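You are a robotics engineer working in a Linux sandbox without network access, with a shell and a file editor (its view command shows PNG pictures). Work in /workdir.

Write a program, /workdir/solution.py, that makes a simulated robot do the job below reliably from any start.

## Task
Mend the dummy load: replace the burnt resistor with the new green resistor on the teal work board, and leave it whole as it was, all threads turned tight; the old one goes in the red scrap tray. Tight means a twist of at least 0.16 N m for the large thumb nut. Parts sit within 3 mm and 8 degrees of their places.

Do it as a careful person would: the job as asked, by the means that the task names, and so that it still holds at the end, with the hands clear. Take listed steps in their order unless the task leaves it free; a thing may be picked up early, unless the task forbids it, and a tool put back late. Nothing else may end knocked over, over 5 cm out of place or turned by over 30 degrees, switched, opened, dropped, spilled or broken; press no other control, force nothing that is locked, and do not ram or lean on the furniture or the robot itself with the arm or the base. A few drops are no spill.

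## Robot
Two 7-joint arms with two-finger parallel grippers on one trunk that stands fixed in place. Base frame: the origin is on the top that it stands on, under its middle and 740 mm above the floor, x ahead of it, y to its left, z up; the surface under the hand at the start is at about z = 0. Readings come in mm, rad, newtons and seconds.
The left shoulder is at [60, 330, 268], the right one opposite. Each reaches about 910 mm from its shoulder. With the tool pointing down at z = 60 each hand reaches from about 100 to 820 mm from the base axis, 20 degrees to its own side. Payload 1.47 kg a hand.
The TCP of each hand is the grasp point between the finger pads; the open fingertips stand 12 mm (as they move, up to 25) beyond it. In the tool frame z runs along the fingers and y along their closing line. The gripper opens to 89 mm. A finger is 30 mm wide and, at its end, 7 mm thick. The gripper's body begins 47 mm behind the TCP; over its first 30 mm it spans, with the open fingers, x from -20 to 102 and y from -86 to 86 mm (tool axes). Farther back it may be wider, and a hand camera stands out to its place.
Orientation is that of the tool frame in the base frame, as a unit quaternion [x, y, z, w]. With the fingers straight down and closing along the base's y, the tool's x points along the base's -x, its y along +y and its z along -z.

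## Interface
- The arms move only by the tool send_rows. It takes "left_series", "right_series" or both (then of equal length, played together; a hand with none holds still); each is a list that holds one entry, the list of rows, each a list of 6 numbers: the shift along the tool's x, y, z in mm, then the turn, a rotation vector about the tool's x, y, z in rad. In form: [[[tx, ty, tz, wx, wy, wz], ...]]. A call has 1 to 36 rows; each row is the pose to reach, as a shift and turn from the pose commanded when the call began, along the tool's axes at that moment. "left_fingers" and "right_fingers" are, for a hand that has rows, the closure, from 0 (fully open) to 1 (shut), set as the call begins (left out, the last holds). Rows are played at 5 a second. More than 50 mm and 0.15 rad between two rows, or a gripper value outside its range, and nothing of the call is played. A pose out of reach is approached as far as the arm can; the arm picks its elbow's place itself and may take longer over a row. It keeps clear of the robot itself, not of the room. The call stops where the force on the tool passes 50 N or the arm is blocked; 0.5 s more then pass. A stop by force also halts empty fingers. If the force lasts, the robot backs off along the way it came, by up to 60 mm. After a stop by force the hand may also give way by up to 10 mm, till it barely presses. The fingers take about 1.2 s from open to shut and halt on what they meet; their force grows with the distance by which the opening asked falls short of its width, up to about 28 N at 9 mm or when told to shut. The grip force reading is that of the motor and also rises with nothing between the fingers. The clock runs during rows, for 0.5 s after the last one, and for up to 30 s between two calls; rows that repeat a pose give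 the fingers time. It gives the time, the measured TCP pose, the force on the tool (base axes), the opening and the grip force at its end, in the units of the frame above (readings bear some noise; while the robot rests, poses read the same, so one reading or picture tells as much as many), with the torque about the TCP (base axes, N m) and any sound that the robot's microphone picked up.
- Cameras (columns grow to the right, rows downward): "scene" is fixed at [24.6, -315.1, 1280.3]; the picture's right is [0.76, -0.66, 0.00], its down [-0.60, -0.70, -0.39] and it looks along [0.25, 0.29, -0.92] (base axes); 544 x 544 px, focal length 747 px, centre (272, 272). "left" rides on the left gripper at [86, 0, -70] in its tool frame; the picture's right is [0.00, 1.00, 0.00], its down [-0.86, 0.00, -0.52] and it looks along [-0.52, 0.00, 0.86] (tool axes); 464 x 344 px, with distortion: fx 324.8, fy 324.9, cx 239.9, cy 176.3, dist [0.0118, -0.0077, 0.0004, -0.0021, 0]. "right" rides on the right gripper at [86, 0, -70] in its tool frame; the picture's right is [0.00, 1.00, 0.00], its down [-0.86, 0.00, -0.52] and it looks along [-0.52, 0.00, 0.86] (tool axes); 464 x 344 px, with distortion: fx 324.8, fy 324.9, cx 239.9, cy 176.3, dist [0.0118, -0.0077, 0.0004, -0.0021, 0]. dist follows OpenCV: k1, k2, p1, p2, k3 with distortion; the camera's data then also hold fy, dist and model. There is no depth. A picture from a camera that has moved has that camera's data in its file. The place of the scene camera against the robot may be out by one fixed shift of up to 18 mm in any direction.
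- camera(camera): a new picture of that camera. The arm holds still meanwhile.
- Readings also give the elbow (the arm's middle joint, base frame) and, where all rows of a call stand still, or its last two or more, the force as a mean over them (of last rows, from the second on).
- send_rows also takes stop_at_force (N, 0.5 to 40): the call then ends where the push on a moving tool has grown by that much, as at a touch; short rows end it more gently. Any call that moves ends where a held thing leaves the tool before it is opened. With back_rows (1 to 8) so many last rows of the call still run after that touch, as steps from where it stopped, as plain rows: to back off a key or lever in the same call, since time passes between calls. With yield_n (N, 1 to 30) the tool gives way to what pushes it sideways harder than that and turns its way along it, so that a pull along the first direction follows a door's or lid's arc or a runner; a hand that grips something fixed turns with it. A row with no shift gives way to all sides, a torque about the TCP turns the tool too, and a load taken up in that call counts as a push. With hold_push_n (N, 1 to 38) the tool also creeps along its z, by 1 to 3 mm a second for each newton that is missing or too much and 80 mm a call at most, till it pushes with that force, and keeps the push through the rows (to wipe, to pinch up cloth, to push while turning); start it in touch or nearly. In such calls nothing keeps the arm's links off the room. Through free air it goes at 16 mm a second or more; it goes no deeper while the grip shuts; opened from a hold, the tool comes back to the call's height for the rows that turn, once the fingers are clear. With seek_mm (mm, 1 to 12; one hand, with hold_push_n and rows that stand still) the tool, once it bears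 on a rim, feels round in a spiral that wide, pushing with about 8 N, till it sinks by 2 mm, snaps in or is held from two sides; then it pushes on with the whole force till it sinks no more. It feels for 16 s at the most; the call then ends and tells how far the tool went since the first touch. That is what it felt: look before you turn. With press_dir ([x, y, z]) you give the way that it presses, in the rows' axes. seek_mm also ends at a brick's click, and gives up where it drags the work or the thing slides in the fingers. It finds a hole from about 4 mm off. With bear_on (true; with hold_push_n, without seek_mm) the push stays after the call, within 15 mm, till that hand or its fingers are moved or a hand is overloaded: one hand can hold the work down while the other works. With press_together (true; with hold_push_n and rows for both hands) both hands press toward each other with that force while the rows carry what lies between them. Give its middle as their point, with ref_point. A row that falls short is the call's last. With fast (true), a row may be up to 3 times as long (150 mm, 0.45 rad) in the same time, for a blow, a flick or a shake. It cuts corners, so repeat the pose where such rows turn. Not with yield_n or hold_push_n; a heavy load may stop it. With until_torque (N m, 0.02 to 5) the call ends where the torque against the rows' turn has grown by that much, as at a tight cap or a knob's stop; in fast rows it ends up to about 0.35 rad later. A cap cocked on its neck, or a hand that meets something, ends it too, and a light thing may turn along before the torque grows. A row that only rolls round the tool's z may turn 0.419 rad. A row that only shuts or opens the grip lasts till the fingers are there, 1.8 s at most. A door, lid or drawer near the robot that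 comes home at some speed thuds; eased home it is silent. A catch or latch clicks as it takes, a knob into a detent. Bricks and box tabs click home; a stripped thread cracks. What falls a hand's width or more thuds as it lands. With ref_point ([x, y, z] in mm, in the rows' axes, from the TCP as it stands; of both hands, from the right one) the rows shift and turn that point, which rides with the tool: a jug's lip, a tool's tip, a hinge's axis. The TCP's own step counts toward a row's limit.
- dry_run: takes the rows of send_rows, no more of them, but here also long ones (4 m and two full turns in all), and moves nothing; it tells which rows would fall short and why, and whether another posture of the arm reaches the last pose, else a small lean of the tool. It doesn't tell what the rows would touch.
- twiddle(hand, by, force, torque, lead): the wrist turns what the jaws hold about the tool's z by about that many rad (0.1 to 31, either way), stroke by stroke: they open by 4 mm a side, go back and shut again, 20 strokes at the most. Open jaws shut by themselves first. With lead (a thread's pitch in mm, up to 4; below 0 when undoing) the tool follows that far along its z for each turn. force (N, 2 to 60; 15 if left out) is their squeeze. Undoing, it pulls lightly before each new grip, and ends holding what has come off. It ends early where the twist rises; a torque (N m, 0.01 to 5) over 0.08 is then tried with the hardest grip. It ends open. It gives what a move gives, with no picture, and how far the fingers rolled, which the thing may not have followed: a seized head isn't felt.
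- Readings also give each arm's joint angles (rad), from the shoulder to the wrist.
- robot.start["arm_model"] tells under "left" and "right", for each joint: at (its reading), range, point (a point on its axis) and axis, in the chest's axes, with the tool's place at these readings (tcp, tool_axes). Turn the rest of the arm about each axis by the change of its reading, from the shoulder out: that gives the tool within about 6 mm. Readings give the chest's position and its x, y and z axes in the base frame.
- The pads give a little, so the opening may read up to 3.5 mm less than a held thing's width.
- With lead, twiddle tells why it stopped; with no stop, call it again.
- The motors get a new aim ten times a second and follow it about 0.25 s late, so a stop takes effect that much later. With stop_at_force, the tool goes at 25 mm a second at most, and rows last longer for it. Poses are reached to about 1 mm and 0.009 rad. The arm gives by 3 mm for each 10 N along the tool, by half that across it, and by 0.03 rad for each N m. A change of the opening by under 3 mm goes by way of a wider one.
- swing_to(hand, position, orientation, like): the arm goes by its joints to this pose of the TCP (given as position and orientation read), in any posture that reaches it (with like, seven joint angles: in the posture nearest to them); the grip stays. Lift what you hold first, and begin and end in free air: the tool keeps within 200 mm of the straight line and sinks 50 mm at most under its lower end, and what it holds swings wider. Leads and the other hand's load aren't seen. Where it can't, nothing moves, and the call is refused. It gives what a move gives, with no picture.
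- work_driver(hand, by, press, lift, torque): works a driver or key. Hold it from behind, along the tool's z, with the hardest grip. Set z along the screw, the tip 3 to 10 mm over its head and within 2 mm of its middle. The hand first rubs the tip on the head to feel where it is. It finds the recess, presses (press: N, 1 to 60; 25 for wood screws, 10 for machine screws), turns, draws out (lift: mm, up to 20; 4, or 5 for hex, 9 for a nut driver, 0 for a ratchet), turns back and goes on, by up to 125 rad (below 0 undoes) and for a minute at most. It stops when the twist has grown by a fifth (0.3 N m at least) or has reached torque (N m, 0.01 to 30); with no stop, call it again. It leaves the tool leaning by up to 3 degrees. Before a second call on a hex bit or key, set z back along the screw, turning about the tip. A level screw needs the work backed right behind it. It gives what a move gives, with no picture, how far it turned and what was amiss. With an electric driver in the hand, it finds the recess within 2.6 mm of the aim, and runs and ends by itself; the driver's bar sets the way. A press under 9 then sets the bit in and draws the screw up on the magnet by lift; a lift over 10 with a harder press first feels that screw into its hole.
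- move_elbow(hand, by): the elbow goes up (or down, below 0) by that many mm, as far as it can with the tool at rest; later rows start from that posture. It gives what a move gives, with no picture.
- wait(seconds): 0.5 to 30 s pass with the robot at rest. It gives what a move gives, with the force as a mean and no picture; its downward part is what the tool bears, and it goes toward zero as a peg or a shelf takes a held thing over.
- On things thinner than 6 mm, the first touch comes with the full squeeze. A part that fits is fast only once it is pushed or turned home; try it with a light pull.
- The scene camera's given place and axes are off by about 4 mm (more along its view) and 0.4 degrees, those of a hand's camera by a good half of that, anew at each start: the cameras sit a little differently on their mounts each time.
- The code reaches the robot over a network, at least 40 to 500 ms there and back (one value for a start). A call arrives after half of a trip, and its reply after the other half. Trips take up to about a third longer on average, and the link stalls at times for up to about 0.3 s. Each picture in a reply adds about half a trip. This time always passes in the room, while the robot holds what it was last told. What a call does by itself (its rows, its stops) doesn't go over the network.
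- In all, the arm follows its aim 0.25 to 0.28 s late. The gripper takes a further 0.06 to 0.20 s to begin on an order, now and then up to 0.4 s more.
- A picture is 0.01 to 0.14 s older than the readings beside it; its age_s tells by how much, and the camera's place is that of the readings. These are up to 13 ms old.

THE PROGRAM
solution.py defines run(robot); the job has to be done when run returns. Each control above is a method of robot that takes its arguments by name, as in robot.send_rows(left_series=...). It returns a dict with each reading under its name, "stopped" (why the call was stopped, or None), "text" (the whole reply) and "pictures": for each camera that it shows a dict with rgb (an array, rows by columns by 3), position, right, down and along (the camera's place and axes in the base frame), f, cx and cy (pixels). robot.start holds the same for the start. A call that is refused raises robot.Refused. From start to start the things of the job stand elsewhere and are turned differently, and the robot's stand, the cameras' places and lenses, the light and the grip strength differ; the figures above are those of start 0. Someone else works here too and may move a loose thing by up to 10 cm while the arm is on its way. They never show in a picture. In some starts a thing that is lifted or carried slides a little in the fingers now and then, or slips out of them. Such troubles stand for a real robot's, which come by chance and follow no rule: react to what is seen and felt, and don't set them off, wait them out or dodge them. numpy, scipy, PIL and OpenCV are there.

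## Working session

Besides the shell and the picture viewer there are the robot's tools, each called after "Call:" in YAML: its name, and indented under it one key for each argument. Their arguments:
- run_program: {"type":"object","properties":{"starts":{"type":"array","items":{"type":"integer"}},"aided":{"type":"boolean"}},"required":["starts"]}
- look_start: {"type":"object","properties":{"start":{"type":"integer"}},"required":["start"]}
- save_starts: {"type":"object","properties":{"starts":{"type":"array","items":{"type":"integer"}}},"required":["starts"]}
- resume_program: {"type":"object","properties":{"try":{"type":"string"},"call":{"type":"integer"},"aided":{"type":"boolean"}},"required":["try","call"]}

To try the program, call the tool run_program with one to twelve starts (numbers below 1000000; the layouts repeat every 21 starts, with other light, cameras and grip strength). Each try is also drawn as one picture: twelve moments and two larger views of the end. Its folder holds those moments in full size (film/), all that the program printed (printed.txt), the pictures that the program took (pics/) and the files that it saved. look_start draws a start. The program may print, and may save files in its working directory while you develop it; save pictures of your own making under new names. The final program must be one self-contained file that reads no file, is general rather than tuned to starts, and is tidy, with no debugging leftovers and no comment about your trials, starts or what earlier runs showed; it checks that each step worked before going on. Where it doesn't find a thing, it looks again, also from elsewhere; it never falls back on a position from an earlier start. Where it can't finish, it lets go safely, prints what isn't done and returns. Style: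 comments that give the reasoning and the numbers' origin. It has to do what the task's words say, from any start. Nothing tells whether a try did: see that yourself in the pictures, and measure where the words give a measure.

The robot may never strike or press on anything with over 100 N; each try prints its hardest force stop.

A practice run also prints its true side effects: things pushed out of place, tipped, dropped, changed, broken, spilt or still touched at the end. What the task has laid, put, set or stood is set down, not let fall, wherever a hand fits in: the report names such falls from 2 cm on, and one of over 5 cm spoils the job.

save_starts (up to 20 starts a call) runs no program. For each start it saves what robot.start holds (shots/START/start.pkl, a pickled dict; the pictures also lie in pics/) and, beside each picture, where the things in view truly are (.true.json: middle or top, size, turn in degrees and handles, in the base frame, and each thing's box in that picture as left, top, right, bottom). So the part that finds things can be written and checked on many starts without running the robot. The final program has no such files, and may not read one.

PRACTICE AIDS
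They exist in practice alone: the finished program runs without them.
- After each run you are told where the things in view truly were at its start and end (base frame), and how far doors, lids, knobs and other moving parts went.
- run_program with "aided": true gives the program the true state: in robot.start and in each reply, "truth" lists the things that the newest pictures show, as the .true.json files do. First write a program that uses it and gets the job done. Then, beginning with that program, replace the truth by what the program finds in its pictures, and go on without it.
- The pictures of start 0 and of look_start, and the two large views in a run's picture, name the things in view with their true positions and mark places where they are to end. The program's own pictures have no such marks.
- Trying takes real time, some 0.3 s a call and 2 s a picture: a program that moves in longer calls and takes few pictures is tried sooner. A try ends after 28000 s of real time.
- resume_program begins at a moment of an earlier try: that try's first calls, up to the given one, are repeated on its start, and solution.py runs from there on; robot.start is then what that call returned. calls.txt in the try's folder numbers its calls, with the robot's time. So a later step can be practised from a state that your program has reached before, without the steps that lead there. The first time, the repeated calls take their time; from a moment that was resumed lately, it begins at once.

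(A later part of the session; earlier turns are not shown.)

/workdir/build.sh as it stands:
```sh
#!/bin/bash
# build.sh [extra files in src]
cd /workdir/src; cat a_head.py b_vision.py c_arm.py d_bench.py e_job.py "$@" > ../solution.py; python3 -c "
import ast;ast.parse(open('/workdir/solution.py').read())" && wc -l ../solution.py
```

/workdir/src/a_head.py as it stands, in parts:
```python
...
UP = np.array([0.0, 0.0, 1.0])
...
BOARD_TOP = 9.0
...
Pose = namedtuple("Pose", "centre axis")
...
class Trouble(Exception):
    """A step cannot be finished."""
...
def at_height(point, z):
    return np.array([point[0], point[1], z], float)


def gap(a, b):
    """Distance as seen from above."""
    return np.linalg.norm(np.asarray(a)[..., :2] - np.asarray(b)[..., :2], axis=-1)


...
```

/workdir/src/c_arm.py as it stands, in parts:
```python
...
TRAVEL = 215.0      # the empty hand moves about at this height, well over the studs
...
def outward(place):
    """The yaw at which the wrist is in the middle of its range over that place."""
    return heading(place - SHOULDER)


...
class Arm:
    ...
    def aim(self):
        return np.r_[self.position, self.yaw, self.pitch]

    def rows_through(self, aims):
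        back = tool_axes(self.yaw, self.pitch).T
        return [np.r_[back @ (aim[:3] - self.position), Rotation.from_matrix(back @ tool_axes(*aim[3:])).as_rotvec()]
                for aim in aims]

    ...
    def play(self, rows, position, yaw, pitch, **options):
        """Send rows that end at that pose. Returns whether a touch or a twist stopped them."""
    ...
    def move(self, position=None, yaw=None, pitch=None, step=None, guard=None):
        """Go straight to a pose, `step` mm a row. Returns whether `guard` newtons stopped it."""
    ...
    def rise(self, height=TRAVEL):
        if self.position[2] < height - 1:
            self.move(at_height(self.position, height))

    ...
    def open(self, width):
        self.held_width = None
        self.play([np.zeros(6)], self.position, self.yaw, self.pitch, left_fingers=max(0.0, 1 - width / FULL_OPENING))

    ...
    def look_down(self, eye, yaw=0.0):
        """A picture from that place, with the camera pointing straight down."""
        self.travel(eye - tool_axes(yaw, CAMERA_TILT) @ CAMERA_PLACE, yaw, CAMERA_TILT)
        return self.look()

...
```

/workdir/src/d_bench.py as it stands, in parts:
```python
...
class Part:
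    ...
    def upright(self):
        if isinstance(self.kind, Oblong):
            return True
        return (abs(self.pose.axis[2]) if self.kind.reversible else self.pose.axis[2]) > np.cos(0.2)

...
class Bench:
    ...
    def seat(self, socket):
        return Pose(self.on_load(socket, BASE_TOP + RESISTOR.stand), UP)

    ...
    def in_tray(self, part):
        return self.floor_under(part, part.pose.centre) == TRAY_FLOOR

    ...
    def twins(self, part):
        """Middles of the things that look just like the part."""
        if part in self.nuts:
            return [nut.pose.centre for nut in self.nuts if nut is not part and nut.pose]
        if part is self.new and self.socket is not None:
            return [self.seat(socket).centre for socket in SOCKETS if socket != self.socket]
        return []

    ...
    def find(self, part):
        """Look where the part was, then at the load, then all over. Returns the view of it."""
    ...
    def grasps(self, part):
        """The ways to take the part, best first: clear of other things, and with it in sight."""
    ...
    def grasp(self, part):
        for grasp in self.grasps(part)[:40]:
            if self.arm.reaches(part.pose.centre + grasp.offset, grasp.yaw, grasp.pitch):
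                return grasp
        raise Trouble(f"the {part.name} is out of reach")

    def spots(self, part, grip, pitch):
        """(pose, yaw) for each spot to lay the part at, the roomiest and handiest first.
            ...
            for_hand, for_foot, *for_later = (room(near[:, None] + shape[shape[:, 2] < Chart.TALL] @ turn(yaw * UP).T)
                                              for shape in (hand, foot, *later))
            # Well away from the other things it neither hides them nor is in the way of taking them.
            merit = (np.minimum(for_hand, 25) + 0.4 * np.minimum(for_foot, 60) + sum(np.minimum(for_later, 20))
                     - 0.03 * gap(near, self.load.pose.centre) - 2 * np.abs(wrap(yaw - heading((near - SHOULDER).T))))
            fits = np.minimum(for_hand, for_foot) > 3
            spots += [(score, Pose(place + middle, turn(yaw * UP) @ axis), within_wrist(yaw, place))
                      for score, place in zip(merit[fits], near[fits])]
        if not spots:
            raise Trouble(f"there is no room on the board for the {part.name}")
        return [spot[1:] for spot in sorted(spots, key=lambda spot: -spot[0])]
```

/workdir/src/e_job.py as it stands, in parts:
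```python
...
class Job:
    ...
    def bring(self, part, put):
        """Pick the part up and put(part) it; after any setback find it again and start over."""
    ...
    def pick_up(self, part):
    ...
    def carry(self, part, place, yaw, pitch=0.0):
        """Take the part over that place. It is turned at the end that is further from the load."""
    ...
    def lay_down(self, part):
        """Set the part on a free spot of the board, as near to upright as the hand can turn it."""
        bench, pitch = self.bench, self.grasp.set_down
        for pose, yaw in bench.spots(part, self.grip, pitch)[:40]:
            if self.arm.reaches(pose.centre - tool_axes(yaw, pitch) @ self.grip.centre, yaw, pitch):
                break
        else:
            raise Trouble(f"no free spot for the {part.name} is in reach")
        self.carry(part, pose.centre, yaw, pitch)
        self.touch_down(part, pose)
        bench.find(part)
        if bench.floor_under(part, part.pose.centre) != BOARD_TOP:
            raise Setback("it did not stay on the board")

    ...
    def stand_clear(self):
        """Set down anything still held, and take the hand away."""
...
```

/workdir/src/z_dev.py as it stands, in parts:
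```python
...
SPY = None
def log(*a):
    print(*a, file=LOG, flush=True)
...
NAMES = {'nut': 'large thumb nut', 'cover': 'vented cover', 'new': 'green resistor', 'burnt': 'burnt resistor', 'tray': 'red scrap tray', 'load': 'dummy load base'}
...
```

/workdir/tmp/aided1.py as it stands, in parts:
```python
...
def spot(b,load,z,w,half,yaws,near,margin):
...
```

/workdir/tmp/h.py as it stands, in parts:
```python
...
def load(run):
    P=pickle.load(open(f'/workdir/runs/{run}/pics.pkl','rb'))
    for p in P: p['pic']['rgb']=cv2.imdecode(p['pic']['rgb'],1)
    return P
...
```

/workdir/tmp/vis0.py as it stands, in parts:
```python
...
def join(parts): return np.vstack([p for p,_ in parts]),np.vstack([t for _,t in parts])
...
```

```bash
cd /workdir; sed -n '186,292p;388,420p' runs/013_start37/log.txt | cut -c1-250 | grep -v "^PIC"
```

```text
  cand cover [('1.13/0.91', [363.9, 135.7, 103.0], [0.0, -1.0, 0.0]), ('1.13/0.72', [364.0, 86.3, 103.0], [-0.0, 1.0, 0.0])] err [-0.1 -0.3  0. ] tilt 0
== t331 reach_for cover
#157 t333.5 send_rows {'left_fingers': 1.0} p [363.9 135.8 104.8] yaw -90 q7 -0.1 F [ 0.4 -0.2  0.1] Tz 0.05 w 46.3 
#158 t335.5 send_rows {'stop_at_force': 15} p [363.5 137.7 129.5] yaw -90 q7 -0.2 F [-0.5 -0.2 -3.1] Tz 0.0 w 46.3 
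#159 t337.9 send_rows {} p [364.3 136.  222.4] yaw -90 q7 -0.2 F [ 0.4 -0.4 -0.4] Tz -0.06 w 0.0 ['stopped in row 6 (left hand): the held thing left the tool; the commanded pose is now the measured one']
#160 t339.6 wait {'seconds': 1.0} p [364.3 136.  222.3] yaw -90 q7 -0.2 F [0.1 0.8 0.8] Tz 0.01 w 0.0 
  !! pick_up Setback('it slipped out of the fingers')
#161 t340.6 swing_to {'hand': 'left'} p [364.3 136.2 222.3] yaw -90 q7 -0.2 F [-0.1 -0.5 -0.4] Tz -0.01 w 0.0 
#162 t341.8 send_rows {} p [363.7 135.3 214.5] yaw -90 q7 -0.2 F [-0.9  1.  -0.5] Tz 0.0 w 0.0 
  cand cover [('1.05/0.58', [382.8, 126.0, 103.0], [-0.0, 1.0, 0.0]), ('0.91/0.59', [382.9, 126.2, 101.7], [0.0, 1.0, -0.0])] err [ 12.8  -4.  -17. ] tilt 20
#164 t346.3 send_rows {} p [364.7 136.3 214.9] yaw 25 q7 1.5 F [-0.1 -0.4 -0.2] Tz -0.05 w 0.0 
  cand cover [('0.91/0.61', [385.0, 131.1, 127.8], [-0.0, 1.0, 0.0]), ('0.94/0.33', [379.6, 132.4, 103.0], [-0.0, 1.0, 0.0]), ('0.70/0.39', [364.8, 136.0, 89.0], [-0.07, -0.99, -0.13])] err [15.   1.1  7.8] tilt 20
#166 t348.8 send_rows {} p [325.9 136.  224.1] yaw 0 q7 1.6 F [0.3 0.1 0.6] Tz -0.01 w 0.0 
  cand cover [('0.94/0.63', [382.7, 133.2, 103.0], [-0.0, 1.0, 0.0]), ('0.82/0.69', [382.8, 133.7, 99.6], [-0.0, 1.0, 0.02])] err [ 12.7   3.2 -17. ] tilt 20
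#168 t352.7 send_rows {} p [382.3 133.7 214.7] yaw -90 q7 -0.3 F [1.2 0.2 0.1] Tz -0.02 w 0.0 
  cand cover [('0.88/0.67', [381.3, 132.7, 108.7], [0.0, -1.0, -0.0]), ('1.00/0.58', [382.0, 133.9, 103.0], [0.0, -1.0, 0.0]), ('0.92/0.61', [381.3, 102.3, 108.5], [-0.0, 1.0, -0.02])] err [ 11.3   2.7 -11.3] tilt 20
#170 t357.2 send_rows {} p [383.1 133.2 214.3] yaw 24 q7 1.5 F [-0.5  0.7  0.5] Tz 0.03 w 0.0 
  cand cover [('0.91/0.46', [386.4, 130.2, 127.0], [0.02, 1.0, 0.08]), ('0.87/0.37', [382.1, 139.5, 113.8], [0.08, -0.96, 0.25]), ('0.91/0.34', [378.5, 134.0, 103.0], [0.0, -1.0, 0.0])] err [16.4  0.2  7. ] tilt 20
#172 t360.0 send_rows {} p [316.7 287.  345.2] yaw 0 q7 1.1 F [-0.9 -0.6 -0.7] Tz -0.01 w 0.0 
  cand cover [('0.95/0.84', [563.7, 141.9, 70.0], [0.01, 1.0, 0.0]), ('0.97/0.73', [382.5, 125.0, 103.0], [0.0, 1.0, 0.0])] err [193.7  11.9 -50. ] tilt 20
#174 t364.0 send_rows {} p [564.1 141.9 215.4] yaw -91 q7 -0.5 F [0.5 0.7 0.2] Tz 0.01 w 0.0 
  cand cover [] 
#176 t368.5 send_rows {} p [563.2 141.7 215.3] yaw 24 q7 1.4 F [-0.5 -0.6  0. ] Tz 0.0 w 0.0 
  cand cover [('0.53/0.33', [327.5, 156.0, 71.3], [0.01, 1.0, 0.01]), ('0.56/0.29', [370.8, 163.4, 103.0], [-0.0, 1.0, 0.0]), ('0.48/0.31', [364.6, 168.9, 98.4], [0.02, 1.0, 0.01])] err [-42.5  26.  -48.7] tilt 20
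#178 t373.1 send_rows {} p [382.8 124.6 214.4] yaw -90 q7 -0.1 F [ 0.5 -0.4  0.6] Tz 0.03 w 0.0 
  cand cover [('0.91/0.65', [381.2, 93.1, 108.2], [-0.0, 1.0, -0.02]), ('0.88/0.66', [381.1, 125.3, 108.1], [0.0, -1.0, 0.01]), ('1.00/0.35', [380.4, 127.6, 103.0], [0.0, -1.0, 0.0])] err [ 11.2 -36.9 -11.8] tilt 20
#180 t377.7 send_rows {} p [382.6 124.7 215.6] yaw 24 q7 1.7 F [ 0.  -0.8  0. ] Tz -0.01 w 0.0 
  cand cover [('0.89/0.59', [388.0, 129.6, 132.8], [0.0, 1.0, 0.0]), ('0.88/0.36', [378.5, 125.1, 103.0], [0.0, -1.0, 0.0]), ('0.90/0.33', [378.5, 132.6, 103.0], [-0.0, 1.0, 0.0])] err [18.  -0.4 12.8] tilt 20
#182 t380.4 send_rows {} p [317.1 136.  345.2] yaw -0 q7 1.5 F [-0.8  0.4  0.6] Tz 0.0 w 0.0 
  cand cover [('1.00/0.62', [382.4, 132.0, 103.0], [0.0, 1.0, 0.0]), ('0.87/0.68', [382.9, 132.1, 96.5], [-0.0, 1.0, -0.0])] err [ 12.4   2.  -17. ] tilt 20
#184 t384.3 send_rows {} p [383.  132.5 214.2] yaw -90 q7 -0.1 F [-0.6 -0.2 -0.2] Tz -0.02 w 0.0 
  cand cover [('0.88/0.69', [381.1, 132.1, 108.2], [0.0, -1.0, 0.01]), ('0.92/0.64', [381.2, 100.9, 108.2], [-0.0, 1.0, -0.02]), ('1.00/0.55', [381.7, 133.8, 103.0], [0.0, -1.0, 0.0])] err [ 11.1   2.1 -11.8] tilt 20
#186 t388.8 send_rows {} p [382.2 132.1 214.7] yaw 24 q7 1.8 F [-0.5  0.1 -0.3] Tz 0.0 w 0.0 
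  cand cover [('0.89/0.60', [387.8, 129.9, 132.7], [0.0, 1.0, 0.0]), ('0.86/0.39', [381.9, 139.3, 113.9], [0.09, -0.96, 0.27]), ('0.90/0.34', [378.3, 132.9, 103.0], [-0.0, 1.0, 0.0])] err [17.8 -0.1 12.7] tilt 20
#188 t391.6 send_rows {} p [315.9 -13.9 347. ] yaw 0 q7 1.7 F [-0.8  0.1  0.7] Tz 0.0 w 0.0 
  cand cover [('0.85/0.69', [382.0, 136.8, 100.2], [-0.02, 0.99, 0.14]), ('0.97/0.57', [382.0, 134.7, 103.0], [-0.01, 1.0, 0.0])] err [ 12.    6.8 -19.8] tilt 20
#190 t395.6 send_rows {} p [382.  136.6 213.9] yaw -89 q7 -0.1 F [-0.4  0.3  0. ] Tz -0.01 w 0.0 
  cand cover [('0.88/0.66', [381.0, 132.8, 109.4], [0.0, -1.0, -0.01]), ('0.90/0.64', [381.0, 104.0, 109.2], [-0.0, 1.0, -0.02]), ('0.84/0.43', [382.0, 134.6, 100.2], [0.02, -0.99, -0.14])] err [ 11.    2.8 -10.6] tilt 20
#192 t400.2 send_rows {} p [382.8 136.7 215. ] yaw 26 q7 1.8 F [0.3 0.3 0.5] Tz 0.02 w 0.0 
  cand cover [('0.89/0.61', [388.1, 130.6, 132.5], [0.0, 1.0, 0.01]), ('0.77/0.43', [380.3, 136.0, 107.0], [-0.15, -0.87, -0.47]), ('0.91/0.31', [378.8, 132.4, 103.0], [-0.0, 1.0, 0.0])] err [18.1  0.6 12.5] tilt 20
#194 t403.4 send_rows {} p [457.4 -93.7 345.3] yaw -0 q7 1.5 F [ 0.2  0.  -0.3] Tz -0.01 w 0.0 
  cand cover [('1.02/0.41', [378.9, 138.1, 103.0], [0.07, 1.0, 0.0]), ('0.90/0.44', [379.5, 137.3, 105.2], [-0.0, 1.0, -0.02])] err [  8.9   8.1 -17. ] tilt 20
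#196 t407.7 send_rows {} p [379.2 137.5 214.3] yaw -94 q7 -0.2 F [ 0.  -0.4 -0.2] Tz 0.03 w 0.0 
  cand cover [('1.02/0.67', [381.4, 141.0, 103.0], [0.0, -1.0, 0.0]), ('1.06/0.61', [381.4, 108.2, 103.0], [-0.0, 1.0, 0.0]), ('0.89/0.71', [381.2, 139.9, 105.2], [0.0, -1.0, 0.01])] err [ 11.4  11.  -17. ] tilt 20
#198 t412.3 send_rows {} p [378.8 138.1 214.5] yaw 21 q7 1.6 F [-0.5  0.1 -0.3] Tz 0.01 w 0.0 
  cand cover [('0.90/0.61', [387.9, 130.1, 132.0], [-0.0, 1.0, 0.0]), ('0.86/0.43', [383.6, 134.4, 118.0], [0.07, -0.97, 0.22]), ('0.90/0.32', [378.9, 135.4, 103.0], [0.0, -1.0, 0.0])] err [17.9  0.1 12. ] tilt 20
#200 t415.1 send_rows {} p [457.3 135.9 346. ] yaw 0 q7 1.3 F [ 0.  -0.3  1.1] Tz 0.01 w 0.0 
  cand cover [] 
#202 t417.9 send_rows {} p [456.5 365.6 345.1] yaw 0 q7 0.8 F [-0.3 -1.2  0.5] Tz 0.04 w 0.0 
  cand cover [('1.03/0.52', [379.8, 122.1, 103.0], [-0.08, 1.0, 0.0]), ('0.91/0.47', [376.4, 124.7, 108.7], [0.05, 1.0, -0.01])] err [  9.8  -7.9 -17. ] tilt 20
#204 t422.0 send_rows {} p [379.4 121.9 213.9] yaw -86 q7 -0.0 F [ 0.5 -0.4 -0.4] Tz -0.04 w 0.0 
  cand cover [('0.83/0.65', [380.8, 124.5, 109.2], [0.0, -1.0, 0.03]), ('0.84/0.59', [380.8, 113.7, 109.7], [-0.0, 1.0, -0.01]), ('0.96/0.35', [381.5, 110.6, 103.0], [-0.0, 1.0, 0.0])] err [ 10.8  -5.5 -10.8] tilt 20
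#206 t426.6 send_rows {} p [380.2 121.7 214.8] yaw 29 q7 1.8 F [ 0.  -0.2  0.4] Tz 0.03 w 0.0 
  cand cover [('0.90/0.62', [387.2, 129.3, 131.2], [0.0, 1.0, 0.0]), ('0.93/0.44', [385.9, 125.6, 126.8], [-0.02, -1.0, -0.09]), ('0.89/0.34', [379.1, 124.3, 103.0], [0.0, -1.0, 0.0])] err [17.2 -0.7 11.2] tilt 20
#208 t429.5 send_rows {} p [247.7 216.  345.1] yaw 0 q7 1.5 F [ 0.  -0.2 -1.2] Tz 0.0 w 0.0 
  cand cover [('0.75/0.42', [373.8, 129.4, 130.4], [-0.05, 0.99, 0.14]), ('0.70/0.36', [368.9, 130.2, 103.0], [0.0, 1.0, 0.0])] err [ 3.8 -0.6 10.4] tilt 20
#210 t433.6 send_rows {} p [374.3 130.  214.7] yaw -87 q7 0.0 F [ 0.5 -1.  -0.3] Tz -0.01 w 0.0 
  cand cover [('0.93/0.61', [381.2, 100.6, 106.9], [-0.0, 1.0, -0.02]), ('1.03/0.33', [380.9, 113.2, 103.0], [0.01, 1.0, 0.0]), ('0.61/0.33', [375.0, 127.7, 147.7], [0.02, -0.99, -0.14])] err [ 11.2 -29.4 -13.1] tilt 20
#212 t438.2 send_rows {} p [373.9 129.2 216. ] yaw 28 q7 1.9 F [0.1 0.  0.1] Tz 0.0 w 0.0 
  cand cover [('0.89/0.60', [386.0, 129.5, 130.1], [-0.01, 1.0, -0.0]), ('0.92/0.32', [378.8, 132.3, 103.0], [-0.0, 1.0, 0.0]), ('0.58/0.18', [370.8, 129.8, 121.1], [0.2, -0.98, -0.04])] err [16.  -0.5 10.1] tilt 20
#214 t441.2 send_rows {} p [245.7 -63.5 346.4] yaw -0 q7 1.9 F [ 0.6 -0.3  0.5] Tz 0.0 w 0.0 
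  cand cover [('0.90/0.64', [382.8, 137.5, 103.0], [-0.0, 1.0, 0.0]), ('0.78/0.48', [379.8, 136.4, 111.3], [-0.03, 1.0, 0.06])] err [ 12.8   7.5 -17. ] tilt 20
#216 t445.2 send_rows {} p [383.5 138.  215.3] yaw -90 q7 -0.0 F [-0.6  0.3 -0.5] Tz 0.03 w 0.0 
  cand cover [('0.88/0.72', [381.0, 136.1, 109.5], [0.0, -1.0, -0.01]), ('0.91/0.66', [381.0, 107.0, 108.9], [-0.0, 1.0, -0.02]), ('1.00/0.50', [381.6, 141.1, 103.0], [0.0, -1.0, 0.0])] err [ 11.    6.1 -10.5] tilt 20
  grasp cover [381.  136.1 109.5] [0.0, -1.0, -0.01] off [0. 0. 1.] yaw -90 pitch 0 down 0 w 46 err [ 11.    6.1 -10.5] tilt 20
#219 t448.1 send_rows {'left_fingers': 0.24} p [383.3 137.8 215.3] yaw -90 q7 -0.0 F [ 0.3 -0.4 -0.9] Tz 0.02 w 68.4 
#220 t449.3 send_rows {} p [381.2 136.3 215.5] yaw -90 q7 -0.0 F [-0.1  0.8 -0.3] Tz 0.01 w 68.4 
#221 t453.0 send_rows {'stop_at_force': 6} p [380.8 136.1 146.9] yaw -90 q7 -0.1 F [0.1 0.  0.1] Tz 0.0 w 68.4 
  cand cover [('0.95/0.65', [380.2, 131.5, 112.0], [-0.0, 1.0, -0.0]), ('0.94/0.55', [379.7, 132.2, 114.2], [0.01, -1.0, -0.04]), ('0.93/0.44', [380.8, 134.0, 109.5], [0.0, -1.0, -0.01])] err [10.2  1.5 -8. ] tilt 20
#223 t456.0 send_rows {'stop_at_force': 6} p [380.4 134.5 110.9] yaw -90 q7 -0.1 F [0.2 0.6 0.1] Tz 0.0 w 68.4 
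  cand cover [('0.96/0.64', [379.4, 87.1, 114.1], [-0.0, 1.0, 0.0]), ('0.83/0.54', [379.7, 136.8, 113.3], [0.06, -0.99, -0.16]), ('0.89/0.42', [381.0, 135.8, 109.5], [0.0, -1.0, -0.01])] err [  9.4 -42.9  -5.9] tilt 20
== t456 reach_for cover
#225 t458.6 send_rows {'left_fingers': 1.0} p [378.9 134.5 110.6] yaw -90 q7 -0.1 F [-4.  -0.4  1.2] Tz 0.03 w 47.2 
#226 t460.6 send_rows {'stop_at_force': 15} p [379.5 133.7 133.4] yaw -90 q7 -0.1 F [-2.1  0.1 -2.2] Tz 0.02 w 46.2 
#227 t462.4 send_rows {} p [381.1 135.5 222.3] yaw -90 q7 -0.0 F [-0.2 -0.5 -2.2] Tz 0.0 w 46.2 
== t462 pick_up cover
#299 t595.0 send_rows {'stop_at_force': 15} p [ 304.5 -135.3  101.3] yaw 72 q7 2.8 F [ 0.4 -0.3 -1.7] Tz -0.04 w 19.7 
#300 t597.0 send_rows {} p [ 305.9 -136.8  216.7] yaw 72 q7 2.7 F [ 0.1  1.1 -1.2] Tz 0.04 w 19.7 
== t597 pick_up new resistor
#301 t602.2 send_rows {} p [ 304.7 -136.7  216.9] yaw -90 q7 0.1 F [ 0.9 -0.1 -0.4] Tz 0.0 w 19.7 
#302 t605.2 send_rows {} p [364.6 112.9 216.8] yaw -90 q7 -0.1 F [-0.9 -0.6  0.7] Tz 0.01 w 3.6 
  !! insert Setback('it slipped out of the fingers')
#303 t606.2 send_rows {} p [364.  112.2 216.7] yaw -90 q7 -0.1 F [-1.   0.2 -0.2] Tz 0.01 w 0.1 ['stopped in row 1 (left hand): the held thing left the tool; the commanded pose is now the measured one']
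#304 t608.0 wait {'seconds': 1.0} p [364.3 112.5 216.6] yaw -90 q7 -0.1 F [ 0.3 -0.8  0.4] Tz 0.01 w 0.1 
#305 t609.0 swing_to {'hand': 'left'} p [364.4 112.6 216.5] yaw -90 q7 -0.1 F [-0.8 -0.1  0. ] Tz 0.0 w 0.1 ['heard: thud, thud']
#306 t614.2 send_rows {} p [ 304.7 -136.6  214. ] yaw 72 q7 2.6 F [ 0.6  0.1 -0.5] Tz 0.04 w 0.1 
  cand new resistor [] 
#308 t618.9 send_rows {} p [ 305.1 -135.8  214.8] yaw -42 q7 0.9 F [-0.8  0.2  0.2] Tz -0.01 w 0.1 
  cand new resistor [] 
#310 t622.0 send_rows {} p [363.9 135.6 215.2] yaw 0 q7 1.2 F [ 0.3 -0.3  0.2] Tz -0.02 w 0.1 
  cand dummy load [('0.83/0.80', [363.5, 135.8, 33.0], [0.0, -1.0, 0.0]), ('0.82/0.79', [363.5, 135.8, 33.0], [-0.0, 1.0, 0.0])] err [ -0.5   7.8 -31. ] tilt 0
#312 t625.1 send_rows {} p [ 268.6 -137.9  226.2] yaw 0 q7 1.6 F [ 0.3 -0.4 -0.2] Tz -0.02 w 0.1 
  cand new resistor [] 
#314 t628.9 send_rows {} p [316.1 285.3 345.6] yaw -0 q7 1.2 F [-0.1 -0.1  0.9] Tz 0.01 w 0.1 
  cand new resistor [] 
#316 t631.5 send_rows {} p [317.2 134.5 344.2] yaw -0 q7 1.6 F [-0.1 -1.4  0.8] Tz -0.01 w 0.1 
  cand new resistor [] 
#318 t633.9 send_rows {} p [315.7 -13.8 344.3] yaw -0 q7 1.7 F [-0.6  0.5 -0.2] Tz -0.02 w 0.1 
  cand new resistor [] 
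#320 t636.5 send_rows {} p [456.7 -94.6 345.1] yaw -0 q7 1.4 F [ 0.9  0.1 -0.2] Tz 0.0 w 0.1 
  cand new resistor [] 
```

View /workdir/runs/013_start37/film.png

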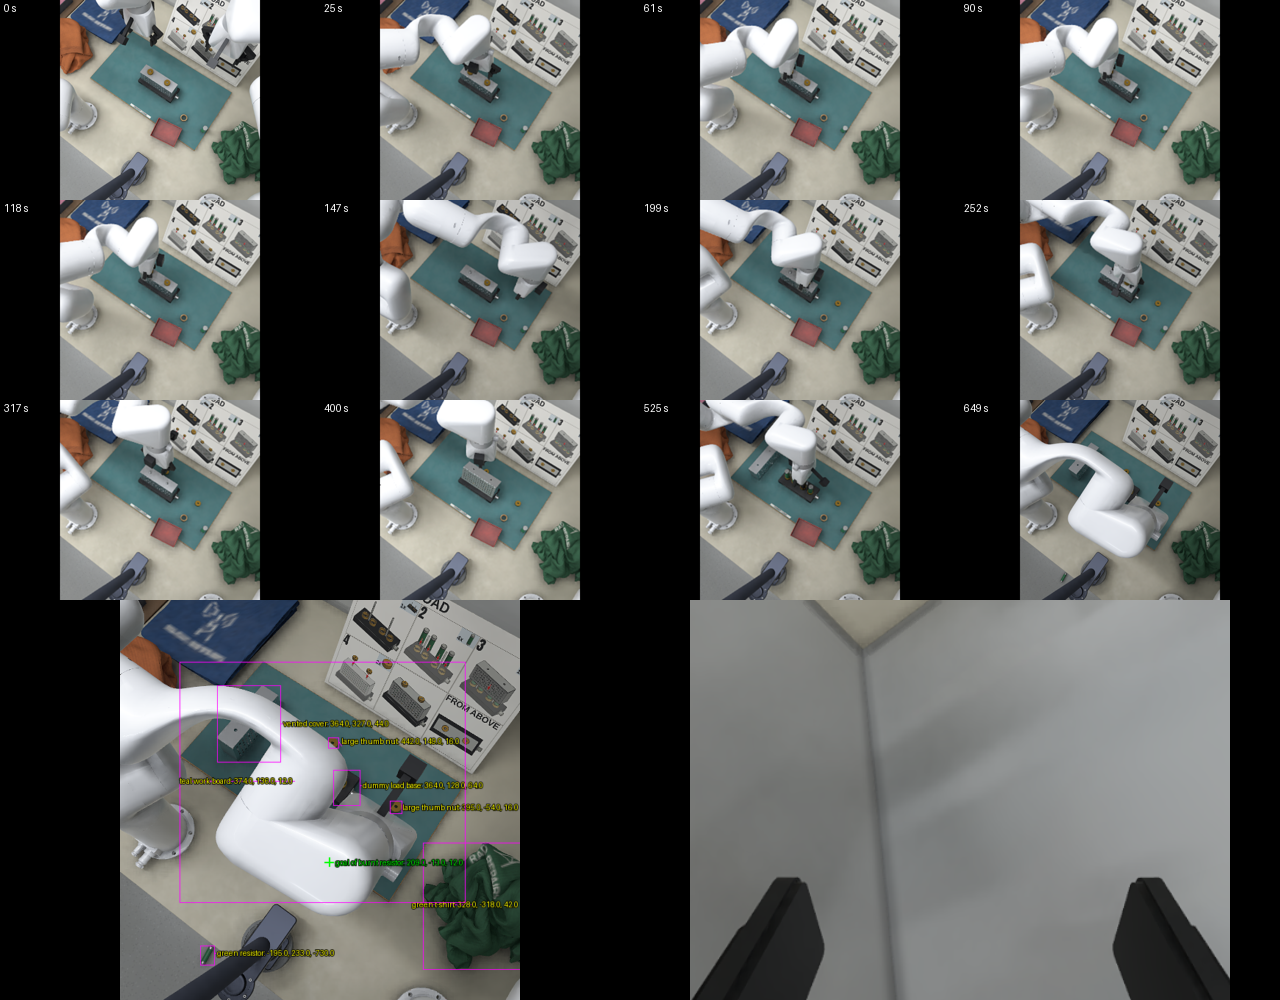

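```bash
cd /workdir; for d in runs/007_* runs/008_* runs/010_* runs/011_* runs/013_*; do [ -f $d/log.txt ] || continue; n=$(grep -c "slipped out" $d/log.txt); echo "## $d $(grep -c 'slipped' $d/printed.txt) $(grep -c 'mended' $d/printed.txt)"; done | awk '{printf "%s:%s/%s  ", $2,$3,$4} END {print ""}' | sed 's/runs\///g'; for d in runs/008_* runs/010_* runs/011_* runs/013_*; do grep -q "slipped out" $d/log.txt || continue; echo "## $d"; awk '/^#/{prev2=prev; prev=$0} /slipped out/{print "   " substr(prev2,1,110); print "   " $0; want=1} want&&/grasp|grip/{print "      -> " substr($0,1,150); want=0}' $d/log.txt; done
```

```text
007_start10:0/0  007_start11:0/0  007_start12:0/0  007_start13:0/0  007_start2:0/0  007_start3:0/0  007_start4:0/0  007_start5:0/0  007_start6:0/0  007_start7:0/0  007_start8:0/0  007_start9:0/0  008_start0:0/0  008_start1:0/0  008_start10:0/0  008_start11:0/0  008_start2:0/0  008_start3:0/0  008_start4:0/0  008_start5:0/0  008_start6:0/0  008_start7:0/0  008_start8:0/0  008_start9:0/0  010_start0:0/1  010_start10:0/0  010_start8:0/1  011_start10:0/1  011_start22:1/1  011_start23:0/1  011_start24:0/1  011_start25:0/1  011_start26:0/1  011_start27:1/0  011_start28:0/1  011_start30:0/1  011_start32:0/0  011_start33:0/1  011_start37:1/1  013_start10:0/1  013_start22:1/1  013_start24:0/1  013_start27:4/1  013_start32:1/0  013_start37:3/0  
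## runs/011_start22
   #253 t459.7 send_rows {} p [266.1  30.1 178.4] yaw -179 q7 -2.2 F [-0.4 -0.7 -0.3] Tz 0.0 w 0.1 ['stopped in r
     !! pick_up Setback('it slipped out of the fingers')
      -> PIC 47 screw_on>insert>measure_grip
## runs/011_start27
   #71 t156.9 send_rows {} p [267.4  33.1 176.5] yaw -180 q7 -2.3 F [ 0.3 -0.1  0.1] Tz 0.01 w 0.0 ['stopped in r
     !! lay_down Setback('it slipped out of the fingers')
## runs/011_start37
   #315 t647.6 send_rows {} p [466.  -87.1 177.9] yaw -158 q7 -1.7 F [-0.3 -0.8  0.7] Tz 0.0 w 0.0 ['stopped in r
     !! pick_up Setback('it slipped out of the fingers')
      -> PIC 53 screw_on>insert>measure_grip
## runs/013_start22
   #161 t266.2 send_rows {} p [443.6  32.  176.4] yaw 79 q7 2.1 F [ 0.3 -1.1  0.1] Tz 0.01 w 0.0 ['stopped in row
     !! lay_down Setback('it slipped out of the fingers')
      ->   grasp second nut [444.2  33.7  18.4] [0.0, 0.0, 1.0] off [ 0.  0. 18.] yaw -4 pitch 0 down 0 w 25 err [ 0.2 -0.3 -0. ] tilt 0
## runs/013_start27
   #239 t442.0 send_rows {} p [ 329.  -224.1  217.5] yaw 13 q7 1.7 F [ 0.7 -1.4 -0.2] Tz 0.04 w 0.0 ['heard: thud
     !! insert Setback('it slipped out of the fingers')
      ->   grasp new resistor [ 329.2 -223.3   41. ] [0.0, 0.0, 1.0] off [ 0.  0. 35.] yaw 71 pitch 0 down 0 w 19 err [0.2 0.7 0. ] tilt 0
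   #276 t514.0 send_rows {} p [378.7 228.3 222.8] yaw 0 q7 1.0 F [-0.3  0.3 -0.3] Tz -0.04 w 0.0 ['stopped in row
     !! pick_up Setback('it slipped out of the fingers')
      ->   grasp cover [380.8 228.4  79. ] [1.0, 0.01, 0.0] off [0. 0. 1.] yaw 0 pitch 0 down 0 w 46 err [-0.2  0.4  0. ] tilt 0
   #290 t537.3 send_rows {} p [379.8 228.9 222. ] yaw 1 q7 1.0 F [ 0.2 -0.2 -0.2] Tz 0.04 w 0.0 ['stopped in row 
     !! pick_up Setback('it slipped out of the fingers')
      ->   grasp cover [384.1 233.1  79. ] [1.0, 0.05, 0.0] off [0. 0. 1.] yaw 3 pitch 0 down 0 w 46 err [0.1 1.1 0. ] tilt 0
   #305 t564.3 send_rows {} p [384.2 233.  221.8] yaw -89 q7 -0.4 F [-0.1  0.5 -0.2] Tz 0.02 w 0.0 ['heard: thud'
     !! insert Setback('it slipped out of the fingers')
      ->   grasp cover [384.1 227.5  79. ] [0.51, -0.86, -0.0] off [0. 0. 1.] yaw -59 pitch 0 down 0 w 46 err [ 1.1 -0.5  0. ] tilt 0
## runs/013_start32
   #86 t165.0 send_rows {} p [393.8 245.6 176.6] yaw 0 q7 0.1 F [-0.3  0.3 -0.7] Tz 0.0 w 0.0 ['heard: thud', 'st
     !! lay_down Setback('it slipped out of the fingers')
      ->   grasp first nut [393.7 243.7  18.4] [0.0, 0.0, 1.0] off [ 0.  0. 18.] yaw -3 pitch 0 down 0 w 25 err [-0.3 -0.3 -0. ] tilt 0
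## runs/013_start37
   #159 t337.9 send_rows {} p [364.3 136.  222.4] yaw -90 q7 -0.2 F [ 0.4 -0.4 -0.4] Tz -0.06 w 0.0 ['stopped in 
     !! pick_up Setback('it slipped out of the fingers')
      ->   grasp cover [381.  136.1 109.5] [0.0, -1.0, -0.01] off [0. 0. 1.] yaw -90 pitch 0 down 0 w 46 err [ 11.    6.1 -10.5] tilt 20
   #250 t504.1 send_rows {'left_fingers': 1.0} p [363.6 111.1 100.6] yaw -90 q7 -0.0 F [-0.4  0.1 -0.9] Tz 0.0 w 
     !! pick_up Setback('it slipped out of the fingers')
      ->   grasp burnt resistor [363.8 111.8  65. ] [0.0, 0.0, 1.0] off [ 0.  0. 35.] yaw -90 pitch 0 down 0 w 19 err [-0.2 -0.2  0. ] tilt 0
   #301 t602.2 send_rows {} p [ 304.7 -136.7  216.9] yaw -90 q7 0.1 F [ 0.9 -0.1 -0.4] Tz 0.0 w 19.7 
     !! insert Setback('it slipped out of the fingers')
```

```bash
cd /workdir/tmp; cat > t27.py <<'E'
import pickle,glob,numpy as np,os
# which things jumped between pictures without having been gripped
for f in sorted(glob.glob('/workdir/runs/0*/pics.pkl')):
    try: P=pickle.load(open(f,'rb'))
    except Exception as e: continue
    if not isinstance(P,list) or not P or not isinstance(P[0],dict) or 'tag' not in P[0]: continue
    last={}; out=[]
    for i,p in enumerate(P):
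        for t in p.get('truth') or []:
            if 'centre' not in t: continue
            n=t['name']
            if n in('red scrap tray','dummy load base','teal work board','dummy load leaflet') or (n=='green resistor' and t['centre'][2]<45) or (n=='vented cover' and t['centre'][2]<46):
                c=np.array(t['centre'])
                if n in last and np.linalg.norm(c[:2]-last[n][0][:2])>6: out.append((n,last[n][1],i,p['tag'],(c-last[n][0]).round().tolist()))
                last[n]=(c,i)
    print(f.split('/')[-2],len(P),out)
E
python3 t27.py
```

```text
007_start10 11 []
007_start11 11 []
007_start12 11 []
007_start13 11 []
007_start2 11 []
007_start3 11 []
007_start4 11 []
007_start5 11 []
007_start6 11 []
007_start7 11 []
007_start8 11 []
007_start9 11 []
008_start0 57 []
008_start1 46 [('vented cover', 40, 41, 'held cover', [1.0, -56.0, 0.0])]
008_start10 57 [('vented cover', 40, 41, 'held cover', [85.0, 32.0, 0.0])]
008_start11 56 []
008_start2 64 [('dummy load base', 53, 54, 'held nut', [2.0, -19.0, 0.0])]
008_start3 48 []
008_start4 44 []
008_start5 58 []
008_start6 56 []
008_start7 57 []
008_start8 56 []
008_start9 54 [('vented cover', 41, 42, 'held cover', [41.0, -39.0, 1.0])]
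010_start0 57 []
010_start10 75 [('green resistor', 33, 36, 'lay_down>find>confirm', [4.0, -146.0, 0.0])]
010_start8 59 []
011_start10 64 []
011_start22 61 []
011_start23 60 []
011_start24 63 [('vented cover', 36, 38, 'lay_down>find>confirm', [25.0, 0.0, 0.0])]
011_start25 60 []
011_start26 60 []
011_start27 62 []
011_start28 64 []
011_start30 61 []
011_start32 103 []
011_start33 65 []
011_start37 64 []
013_start10 63 []
013_start22 62 []
013_start24 57 []
013_start27 73 []
013_start32 20 []
013_start37 82 [('green resistor', 69, 70, 'find>confirm', [-500.0, 369.0, -771.0])]
```

```bash
cd /workdir; for d in runs/011_* runs/013_*; do echo "$d $(grep '^  grip' $d/log.txt | sed 's/err.*//; s/  grip//' | tr -d '\n' | sed 's/\[[ -]*[0-9.]* *[ -]*[0-9.]* *\([-0-9.]*\) *\]/\1/g')"; done; cat tmp/slides.py | head -30; cd tmp; python3 slides.py 2>&1 | tail -30
```

```text
runs/011_start10  33.5  33.1  1.  0.9  17.1  17.2  17.2  17.3  17.1  17.2  16.5  16.3 
runs/011_start22  33.7  33.6  33.4  1.2  1.2  17.2  17.  16.4  16.3 
runs/011_start23  35.3  35.1  3.9  3.8  16.4  16.4  16.5  16.5  16.8  16.9  16.9 
runs/011_start24  35.4  35.6  1.5  1.4  21.  20.9  18.1  18.1 
runs/011_start25  34.  33.9  0.3  0.3  17.7  17.4  17.4  17.1  17.  16.9  16.9 
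runs/011_start26  33.7  33.8  1.3  1.3  18.1  18.2  18.2  18.2  18.2  18.4  18.4 
runs/011_start27 
runs/011_start28  33.9  33.8  0.7  0.7  18.  18.3  18.5  18.6  18.7  18.6  18.6  18.6  18.7  17.6  17.6 
runs/011_start30  34.1  33.7  0.5  0.4  19.1  19.3  19.4  19.4  19.4  19.4  17.2  17.2 
runs/011_start32 
runs/011_start33  35.1  34.9  34.8  34.9  35.  -0.4  -0.4  -0.6  22.5  22.5  18.5  18.5  18.5 
runs/011_start37  34.5  34.3  0.9  0.8  16.7  16.9  17.  18.  17.9 
runs/013_start10  33.6  33.5  3.1  3.  17.  16.8  16.7  16.4  16.3  16.3  19.1  19.  19. 
runs/013_start22  34.5  34.4  1.9  1.8  21.1  21.  18.6  18.6  18.5 
runs/013_start24  47.6  47.9  2.1  2.  15.1  16.1  18.1  17.9 
runs/013_start27  36.5  36.3  0.4  0.4  19.  19.  18.  18.1 
runs/013_start32 
runs/013_start37 
import sys,re,numpy as np
for f in sys.argv[1:]:
    seg=[];prev=None
    def flush():
        global seg
        if len(seg)>2:
            a=np.array([s[1] for s in seg]); rng=a.max(0)-a.min(0); tl=max(s[2] for s in seg)
            if rng.max()>1.7 or tl>0: print(f.split('/')[1],'t%.0f w%.0f'%(seg[0][0],seg[0][3]),[(s[0],s[1].tolist(),s[2]) for i,s in enumerate(seg) if i==0 or np.abs(s[1]-seg[i-1][1]).max()>1.2 or s[2]!=seg[i-1][2]][:6])
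        seg=[]
    for l in open(f):
        m=re.search(r'^\d+ t([\d.]+) .* w ([\d.]+) ([\d.]+) q .*HELD \[([^\]]*)\] tilt (\d+)',l)
        if not m: continue
        t,w,g=map(float,m.groups()[:3]); o=np.array(m.group(4).split(),float)
        if g>15 and w>10: seg.append((t,o,int(m.group(5)),w))
        else: flush()
```

```bash
cd /workdir; grep -n "dry_run" runs/013_start32/calls.txt | sed -n '8,14p' | cut -c1-600; sed -n '160,168p' runs/013_start32/calls.txt | cut -c1-300; for d in runs/013_*; do echo $d $(grep -c dry_run $d/calls.txt); done
```

```text
77:77 155.9 s dry_run
78:78 156.2 s dry_run
79:79 156.7 s dry_run
80:80 157.0 s dry_run
81:81 157.4 s dry_run
82:82 157.7 s dry_run
83:83 158.1 s dry_run
160 327.3 s send_rows
161 330.0 s send_rows
162 332.1 s send_rows
163 333.4 s send_rows
164 334.9 s dry_run
165 335.3 s dry_run
166 335.7 s dry_run
167 336.1 s dry_run
168 336.5 s dry_run
runs/013_start10 20
runs/013_start22 35
runs/013_start24 39
runs/013_start27 48
runs/013_start32 138
runs/013_start37 12
```

```bash
cd /workdir; cat > src/x_dry.py <<'E'

def practice(robot):
    job = Job(robot); arm = job.arm
    print(arm.position, np.degrees(arm.yaw), robot.start['left_joint angles'])
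    for pos, yaw in [([225.6, -41.7, 36], -180), ([225.6, -41.7, 36], -135), ([225.6, -41.7, 36], -90), ([333, 246, 36], -90), ([400, 246, 36], -90)]:
        over = np.r_[at_height(pos, TRAVEL), np.radians(yaw), 0]
        for n in (7, 25):
            rows = arm.rows_through([*np.linspace(arm.aim(), over, n)[1:], np.r_[pos, np.radians(yaw), 0]])
            print(pos, yaw, n, robot.dry_run(left_series=[np.array(rows).tolist()])["text"][:420])
E
./build.sh z_dev.py x_dry.py
```

```text
1565 ../solution.py
```

Call:
resume_program:
  try: "013_start32"
  call: 163
  aided: true

```text
start 32: the program ran to its end; ended at 337 s after 10 calls; force stops 0; side effects: load nut1 is still touched; picture: runs/014_start32/film.png
truly, at the start (base frame, mm): green resistor middle [351.0, 163.0, 41.0], turned 104.0 degrees; vented cover middle [314.0, 36.0, 68.0], turned -90.0 degrees; large thumb nut middle [314.0, 79.0, 110.0], turned -90.0 degrees; large thumb nut middle [314.0, -7.0, 110.0], turned -90.0 degrees; red scrap tray top [326.0, -180.0, 13.0], turned -157.0 degrees; red scrap tray middle [326.0, -180.0, 22.0], turned 23.0 degrees; dummy load leaflet middle [612.0, 74.0, 133.0], turned -90.0 degrees; dummy load base middle [314.0, 28.0, 64.0], turned -90.0 degrees; teal work board middle [324.0, 36.0, 12.0], turned -90.0 degrees; green t-shirt middle [279.0, -418.0, 42.0], its own corners (two of the hem, then the upper outer ends) [[243.0, -297.0, 2.0], [145.0, -451.0, 11.0], [215.0, -476.0, 11.0], [293.0, -364.0, 1.0]], the middle of its top edge [227.0, -523.0, 8.0], 12% lying open; folded blue t-shirt middle [532.0, 487.0, 29.0], turned -89.0 degrees; folded blue t-shirt middle [538.0, 494.0, 10.0], turned -91.0 degrees; orange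 t-shirt middle [228.0, 498.0, 51.0], its own corners (two of the hem, then the upper outer ends) [[229.0, 584.0, 1.0], [200.0, 546.0, 2.0], [137.0, 420.0, 1.0], [157.0, 564.0, 1.0]], the middle of its top edge [191.0, 444.0, 77.0], 11% lying open
truly, at the end (base frame, mm): green resistor middle [351.0, 163.0, 41.0], turned 104.0 degrees; vented cover middle [314.0, 36.0, 68.0], turned -90.0 degrees; large thumb nut middle [381.0, 246.0, 16.0], turned -10.0 degrees; red scrap tray top [326.0, -180.0, 13.0], turned -157.0 degrees; dummy load base middle [314.0, 28.0, 64.0], turned -90.0 degrees; teal work board middle [324.0, 36.0, 12.0], turned -90.0 degrees; red scrap tray middle [326.0, -180.0, 22.0], turned 23.0 degrees; dummy load leaflet middle [612.0, 74.0, 133.0], turned -90.0 degrees; green t-shirt middle [279.0, -418.0, 42.0], its own corners (two of the hem, then the upper outer ends) [[243.0, -297.0, 2.0], [145.0, -451.0, 11.0], [215.0, -476.0, 11.0], [293.0, -364.0, 1.0]], the middle of its top edge [227.0, -523.0, 8.0], 12% lying open
[314.3  -7.1 174. ] 81.72482933691971 [0.415, -0.103, 0.503, 2.304, 0.059, 0.929, 2.304]
[225.6, -41.7, 36] -180 7 left hand would fall short: row 5, 6, 7 (row 5: the arm would meet the robot's body; short by 4.0 mm and 1.187 rad; another posture of the arm reaches the last pose)
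[225.6, -41.7, 36] -180 25 left hand would fall short: row 17, 18, 19, 20, 21, 22, 23, 24, 25 (row 17: the arm would meet the robot's body; short by 1.0 mm and 1.728 rad; another posture of the arm reaches the last pose)
[225.6, -41.7, 36] -135 7 left hand would fall short: row 5, 6, 7 (row 5: the arm would meet the robot's body; short by 6.0 mm and 1.833 rad; another posture of the arm reaches the last pose)
[225.6, -41.7, 36] -135 25 left hand would fall short: row 20, 21, 22, 23, 24, 25 (row 20: the arm would meet the robot's body; short by 1.0 mm and 1.833 rad; another posture of the arm reaches the last pose)
[225.6, -41.7, 36] -90 7 every row is in reach
[225.6, -41.7, 36] -90 25 every row is in reach
[333, 246, 36] -90 7 every row is in reach
[333, 246, 36] -90 25 every row is in reach
[400, 246, 36] -90 7 every row is in reach
[400, 246, 36] -90 25 every row is in reach
wall 16 sim 333 pics 0
```

```bash
cd /workdir; python3 - <<'E'
p='src/d_bench.py'; s=open(p).read()
old=s[s.index("        if not spots:\n"):]
new='''        # Spots next to a better one are left out: if that is out of reach, so are they.
        distinct = {}
        for _, pose, yaw in sorted(spots, key=lambda spot: -spot[0]):
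            distinct.setdefault((*pose.centre[:2] // 80, round(yaw, 1)), (pose, yaw))
        if not distinct:
            raise Trouble(f"there is no room on the board for the {part.name}")
        return list(distinct.values())
'''
s=s.replace(old,new)
s=s.replace("for grasp in self.grasps(part)[:40]:","for grasp in self.grasps(part):")
open(p,'w').write(s)
p='src/e_job.py'; s=open(p).read()
s=s.replace("bench.spots(part, self.grip, pitch)[:40]","bench.spots(part, self.grip, pitch)")
open(p,'w').write(s)
E
cat > src/x_drop.py <<'E'

def practice(robot):
    rng = np.random.default_rng(int(np.asarray(robot.start['pictures']['scene']['rgb']).sum()) % 100000)
    job = Job(robot); arm, bench = job.arm, job.bench
    steps = dict(enumerate(s for _, s in job.steps()))
    def true_of(part):
        name = [v for k, v in NAMES.items() if k in part.name][0]
        return [(t['centre'], t.get('tilt')) for t in SPY.truth if t['name'] == name and 'centre' in t and not (abs(t['centre'][2] - 65) < 1 and t.get('tilt') == 0 and any(gap(t['centre'], c) < 3 for c in bench.twins(part)))]
    def drop(part):
        load = bench.load.pose.centre
        res = part in (bench.new, bench.burnt)
        mode = rng.choice(['socket150', 'socket90', 'side150', 'side90', 'row150', 'fast150', 'fast55'] if res else ['edge', 'edge', 'pitch'])
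        pitch, under, speed = 0.0, 150, None
        if res:
            under = int(''.join(c for c in mode if c.isdigit())); seat = bench.seat(bench.socket).centre
            place = seat + [rng.normal(0, .7), rng.normal(0, .7), 0] if 'socket' in mode else seat + [rng.choice([-1, 1]) * rng.uniform(2, 47), 0, 0] if 'side' in mode else load + [rng.uniform(-15, 15), rng.uniform(-90, 90), 0]
            yaw = -np.pi / 2
            if 'fast' in mode: place = load + [0, 0, 0] + [100, rng.uniform(-60, 60), 0]; yaw = rng.choice([0, -np.pi / 2])
        elif mode == 'edge':
            place = load + [rng.choice([-1, 1]) * rng.uniform(5, 48), rng.uniform(-80, 80), 0]; yaw = outward(place)
        else:
            place = bench.spots(part, job.grip, 0.0)[0][0].centre; pitch = rng.uniform(0.3, 1.0); yaw = outward(place)
        job.carry(part, place, yaw, pitch)
        if under < 150 and arm.move(arm.position - (150 - under) * UP, guard=4): mode += '-touched'
        if 'fast' in mode:
            arm.held_width = None; goal = arm.position + [0, 90, 0]
            arm.play(arm.rows_through(np.linspace(arm.aim(), np.r_[goal, arm.yaw, 0], 4)[1:]), goal, arm.yaw, 0.0, left_fingers=0.3)
        else: arm.open(42)
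        job.grip = None; part.pose = Pose(at_height(place, BOARD_TOP + part.kind.stand), UP)
        robot.wait(seconds=4); arm.rise(); arm.look_down(at_height(load, 520))
        log('DROP', part.name, mode, place, '->', true_of(part))
    def trial(part, put, n):
        for k in range(n):
            t0 = SPY.last['time_s']
            try:
                if part is bench.burnt and bench.in_tray(part):
                    bench.find(part)
                    if not part.upright(): return True
                    job.pick_up(part); drop(part)
                else: job.bring(part, drop)
                job.bring(part, put)
                log('RESULT ok', part.name, true_of(part), 't %.0f' % (SPY.last['time_s'] - t0))
            except (Trouble, Setback) as e:
                log('RESULT FAILED', part.name, e); print('FAILED', part.name, e); job.stand_clear(); return False
        return True
    global print
    print = lambda *a, **k: __builtins__['print'](*a, **k) if k or 'Trying again' not in str(a) else log('SETBACK', *a)
    steps[0](); steps[1](); steps[2]()
    trial(bench.nuts[1], job.lay_down, 2)
    steps[3](); steps[4]()
    trial(bench.new, job.lay_down, 6)
    trial(bench.burnt, job.put_in_tray, 3)
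    trial(bench.nuts[0], job.lay_down, 2)
    job.stand_clear()
E
./build.sh z_dev.py x_drop.py
```

```text
1614 ../solution.py
```

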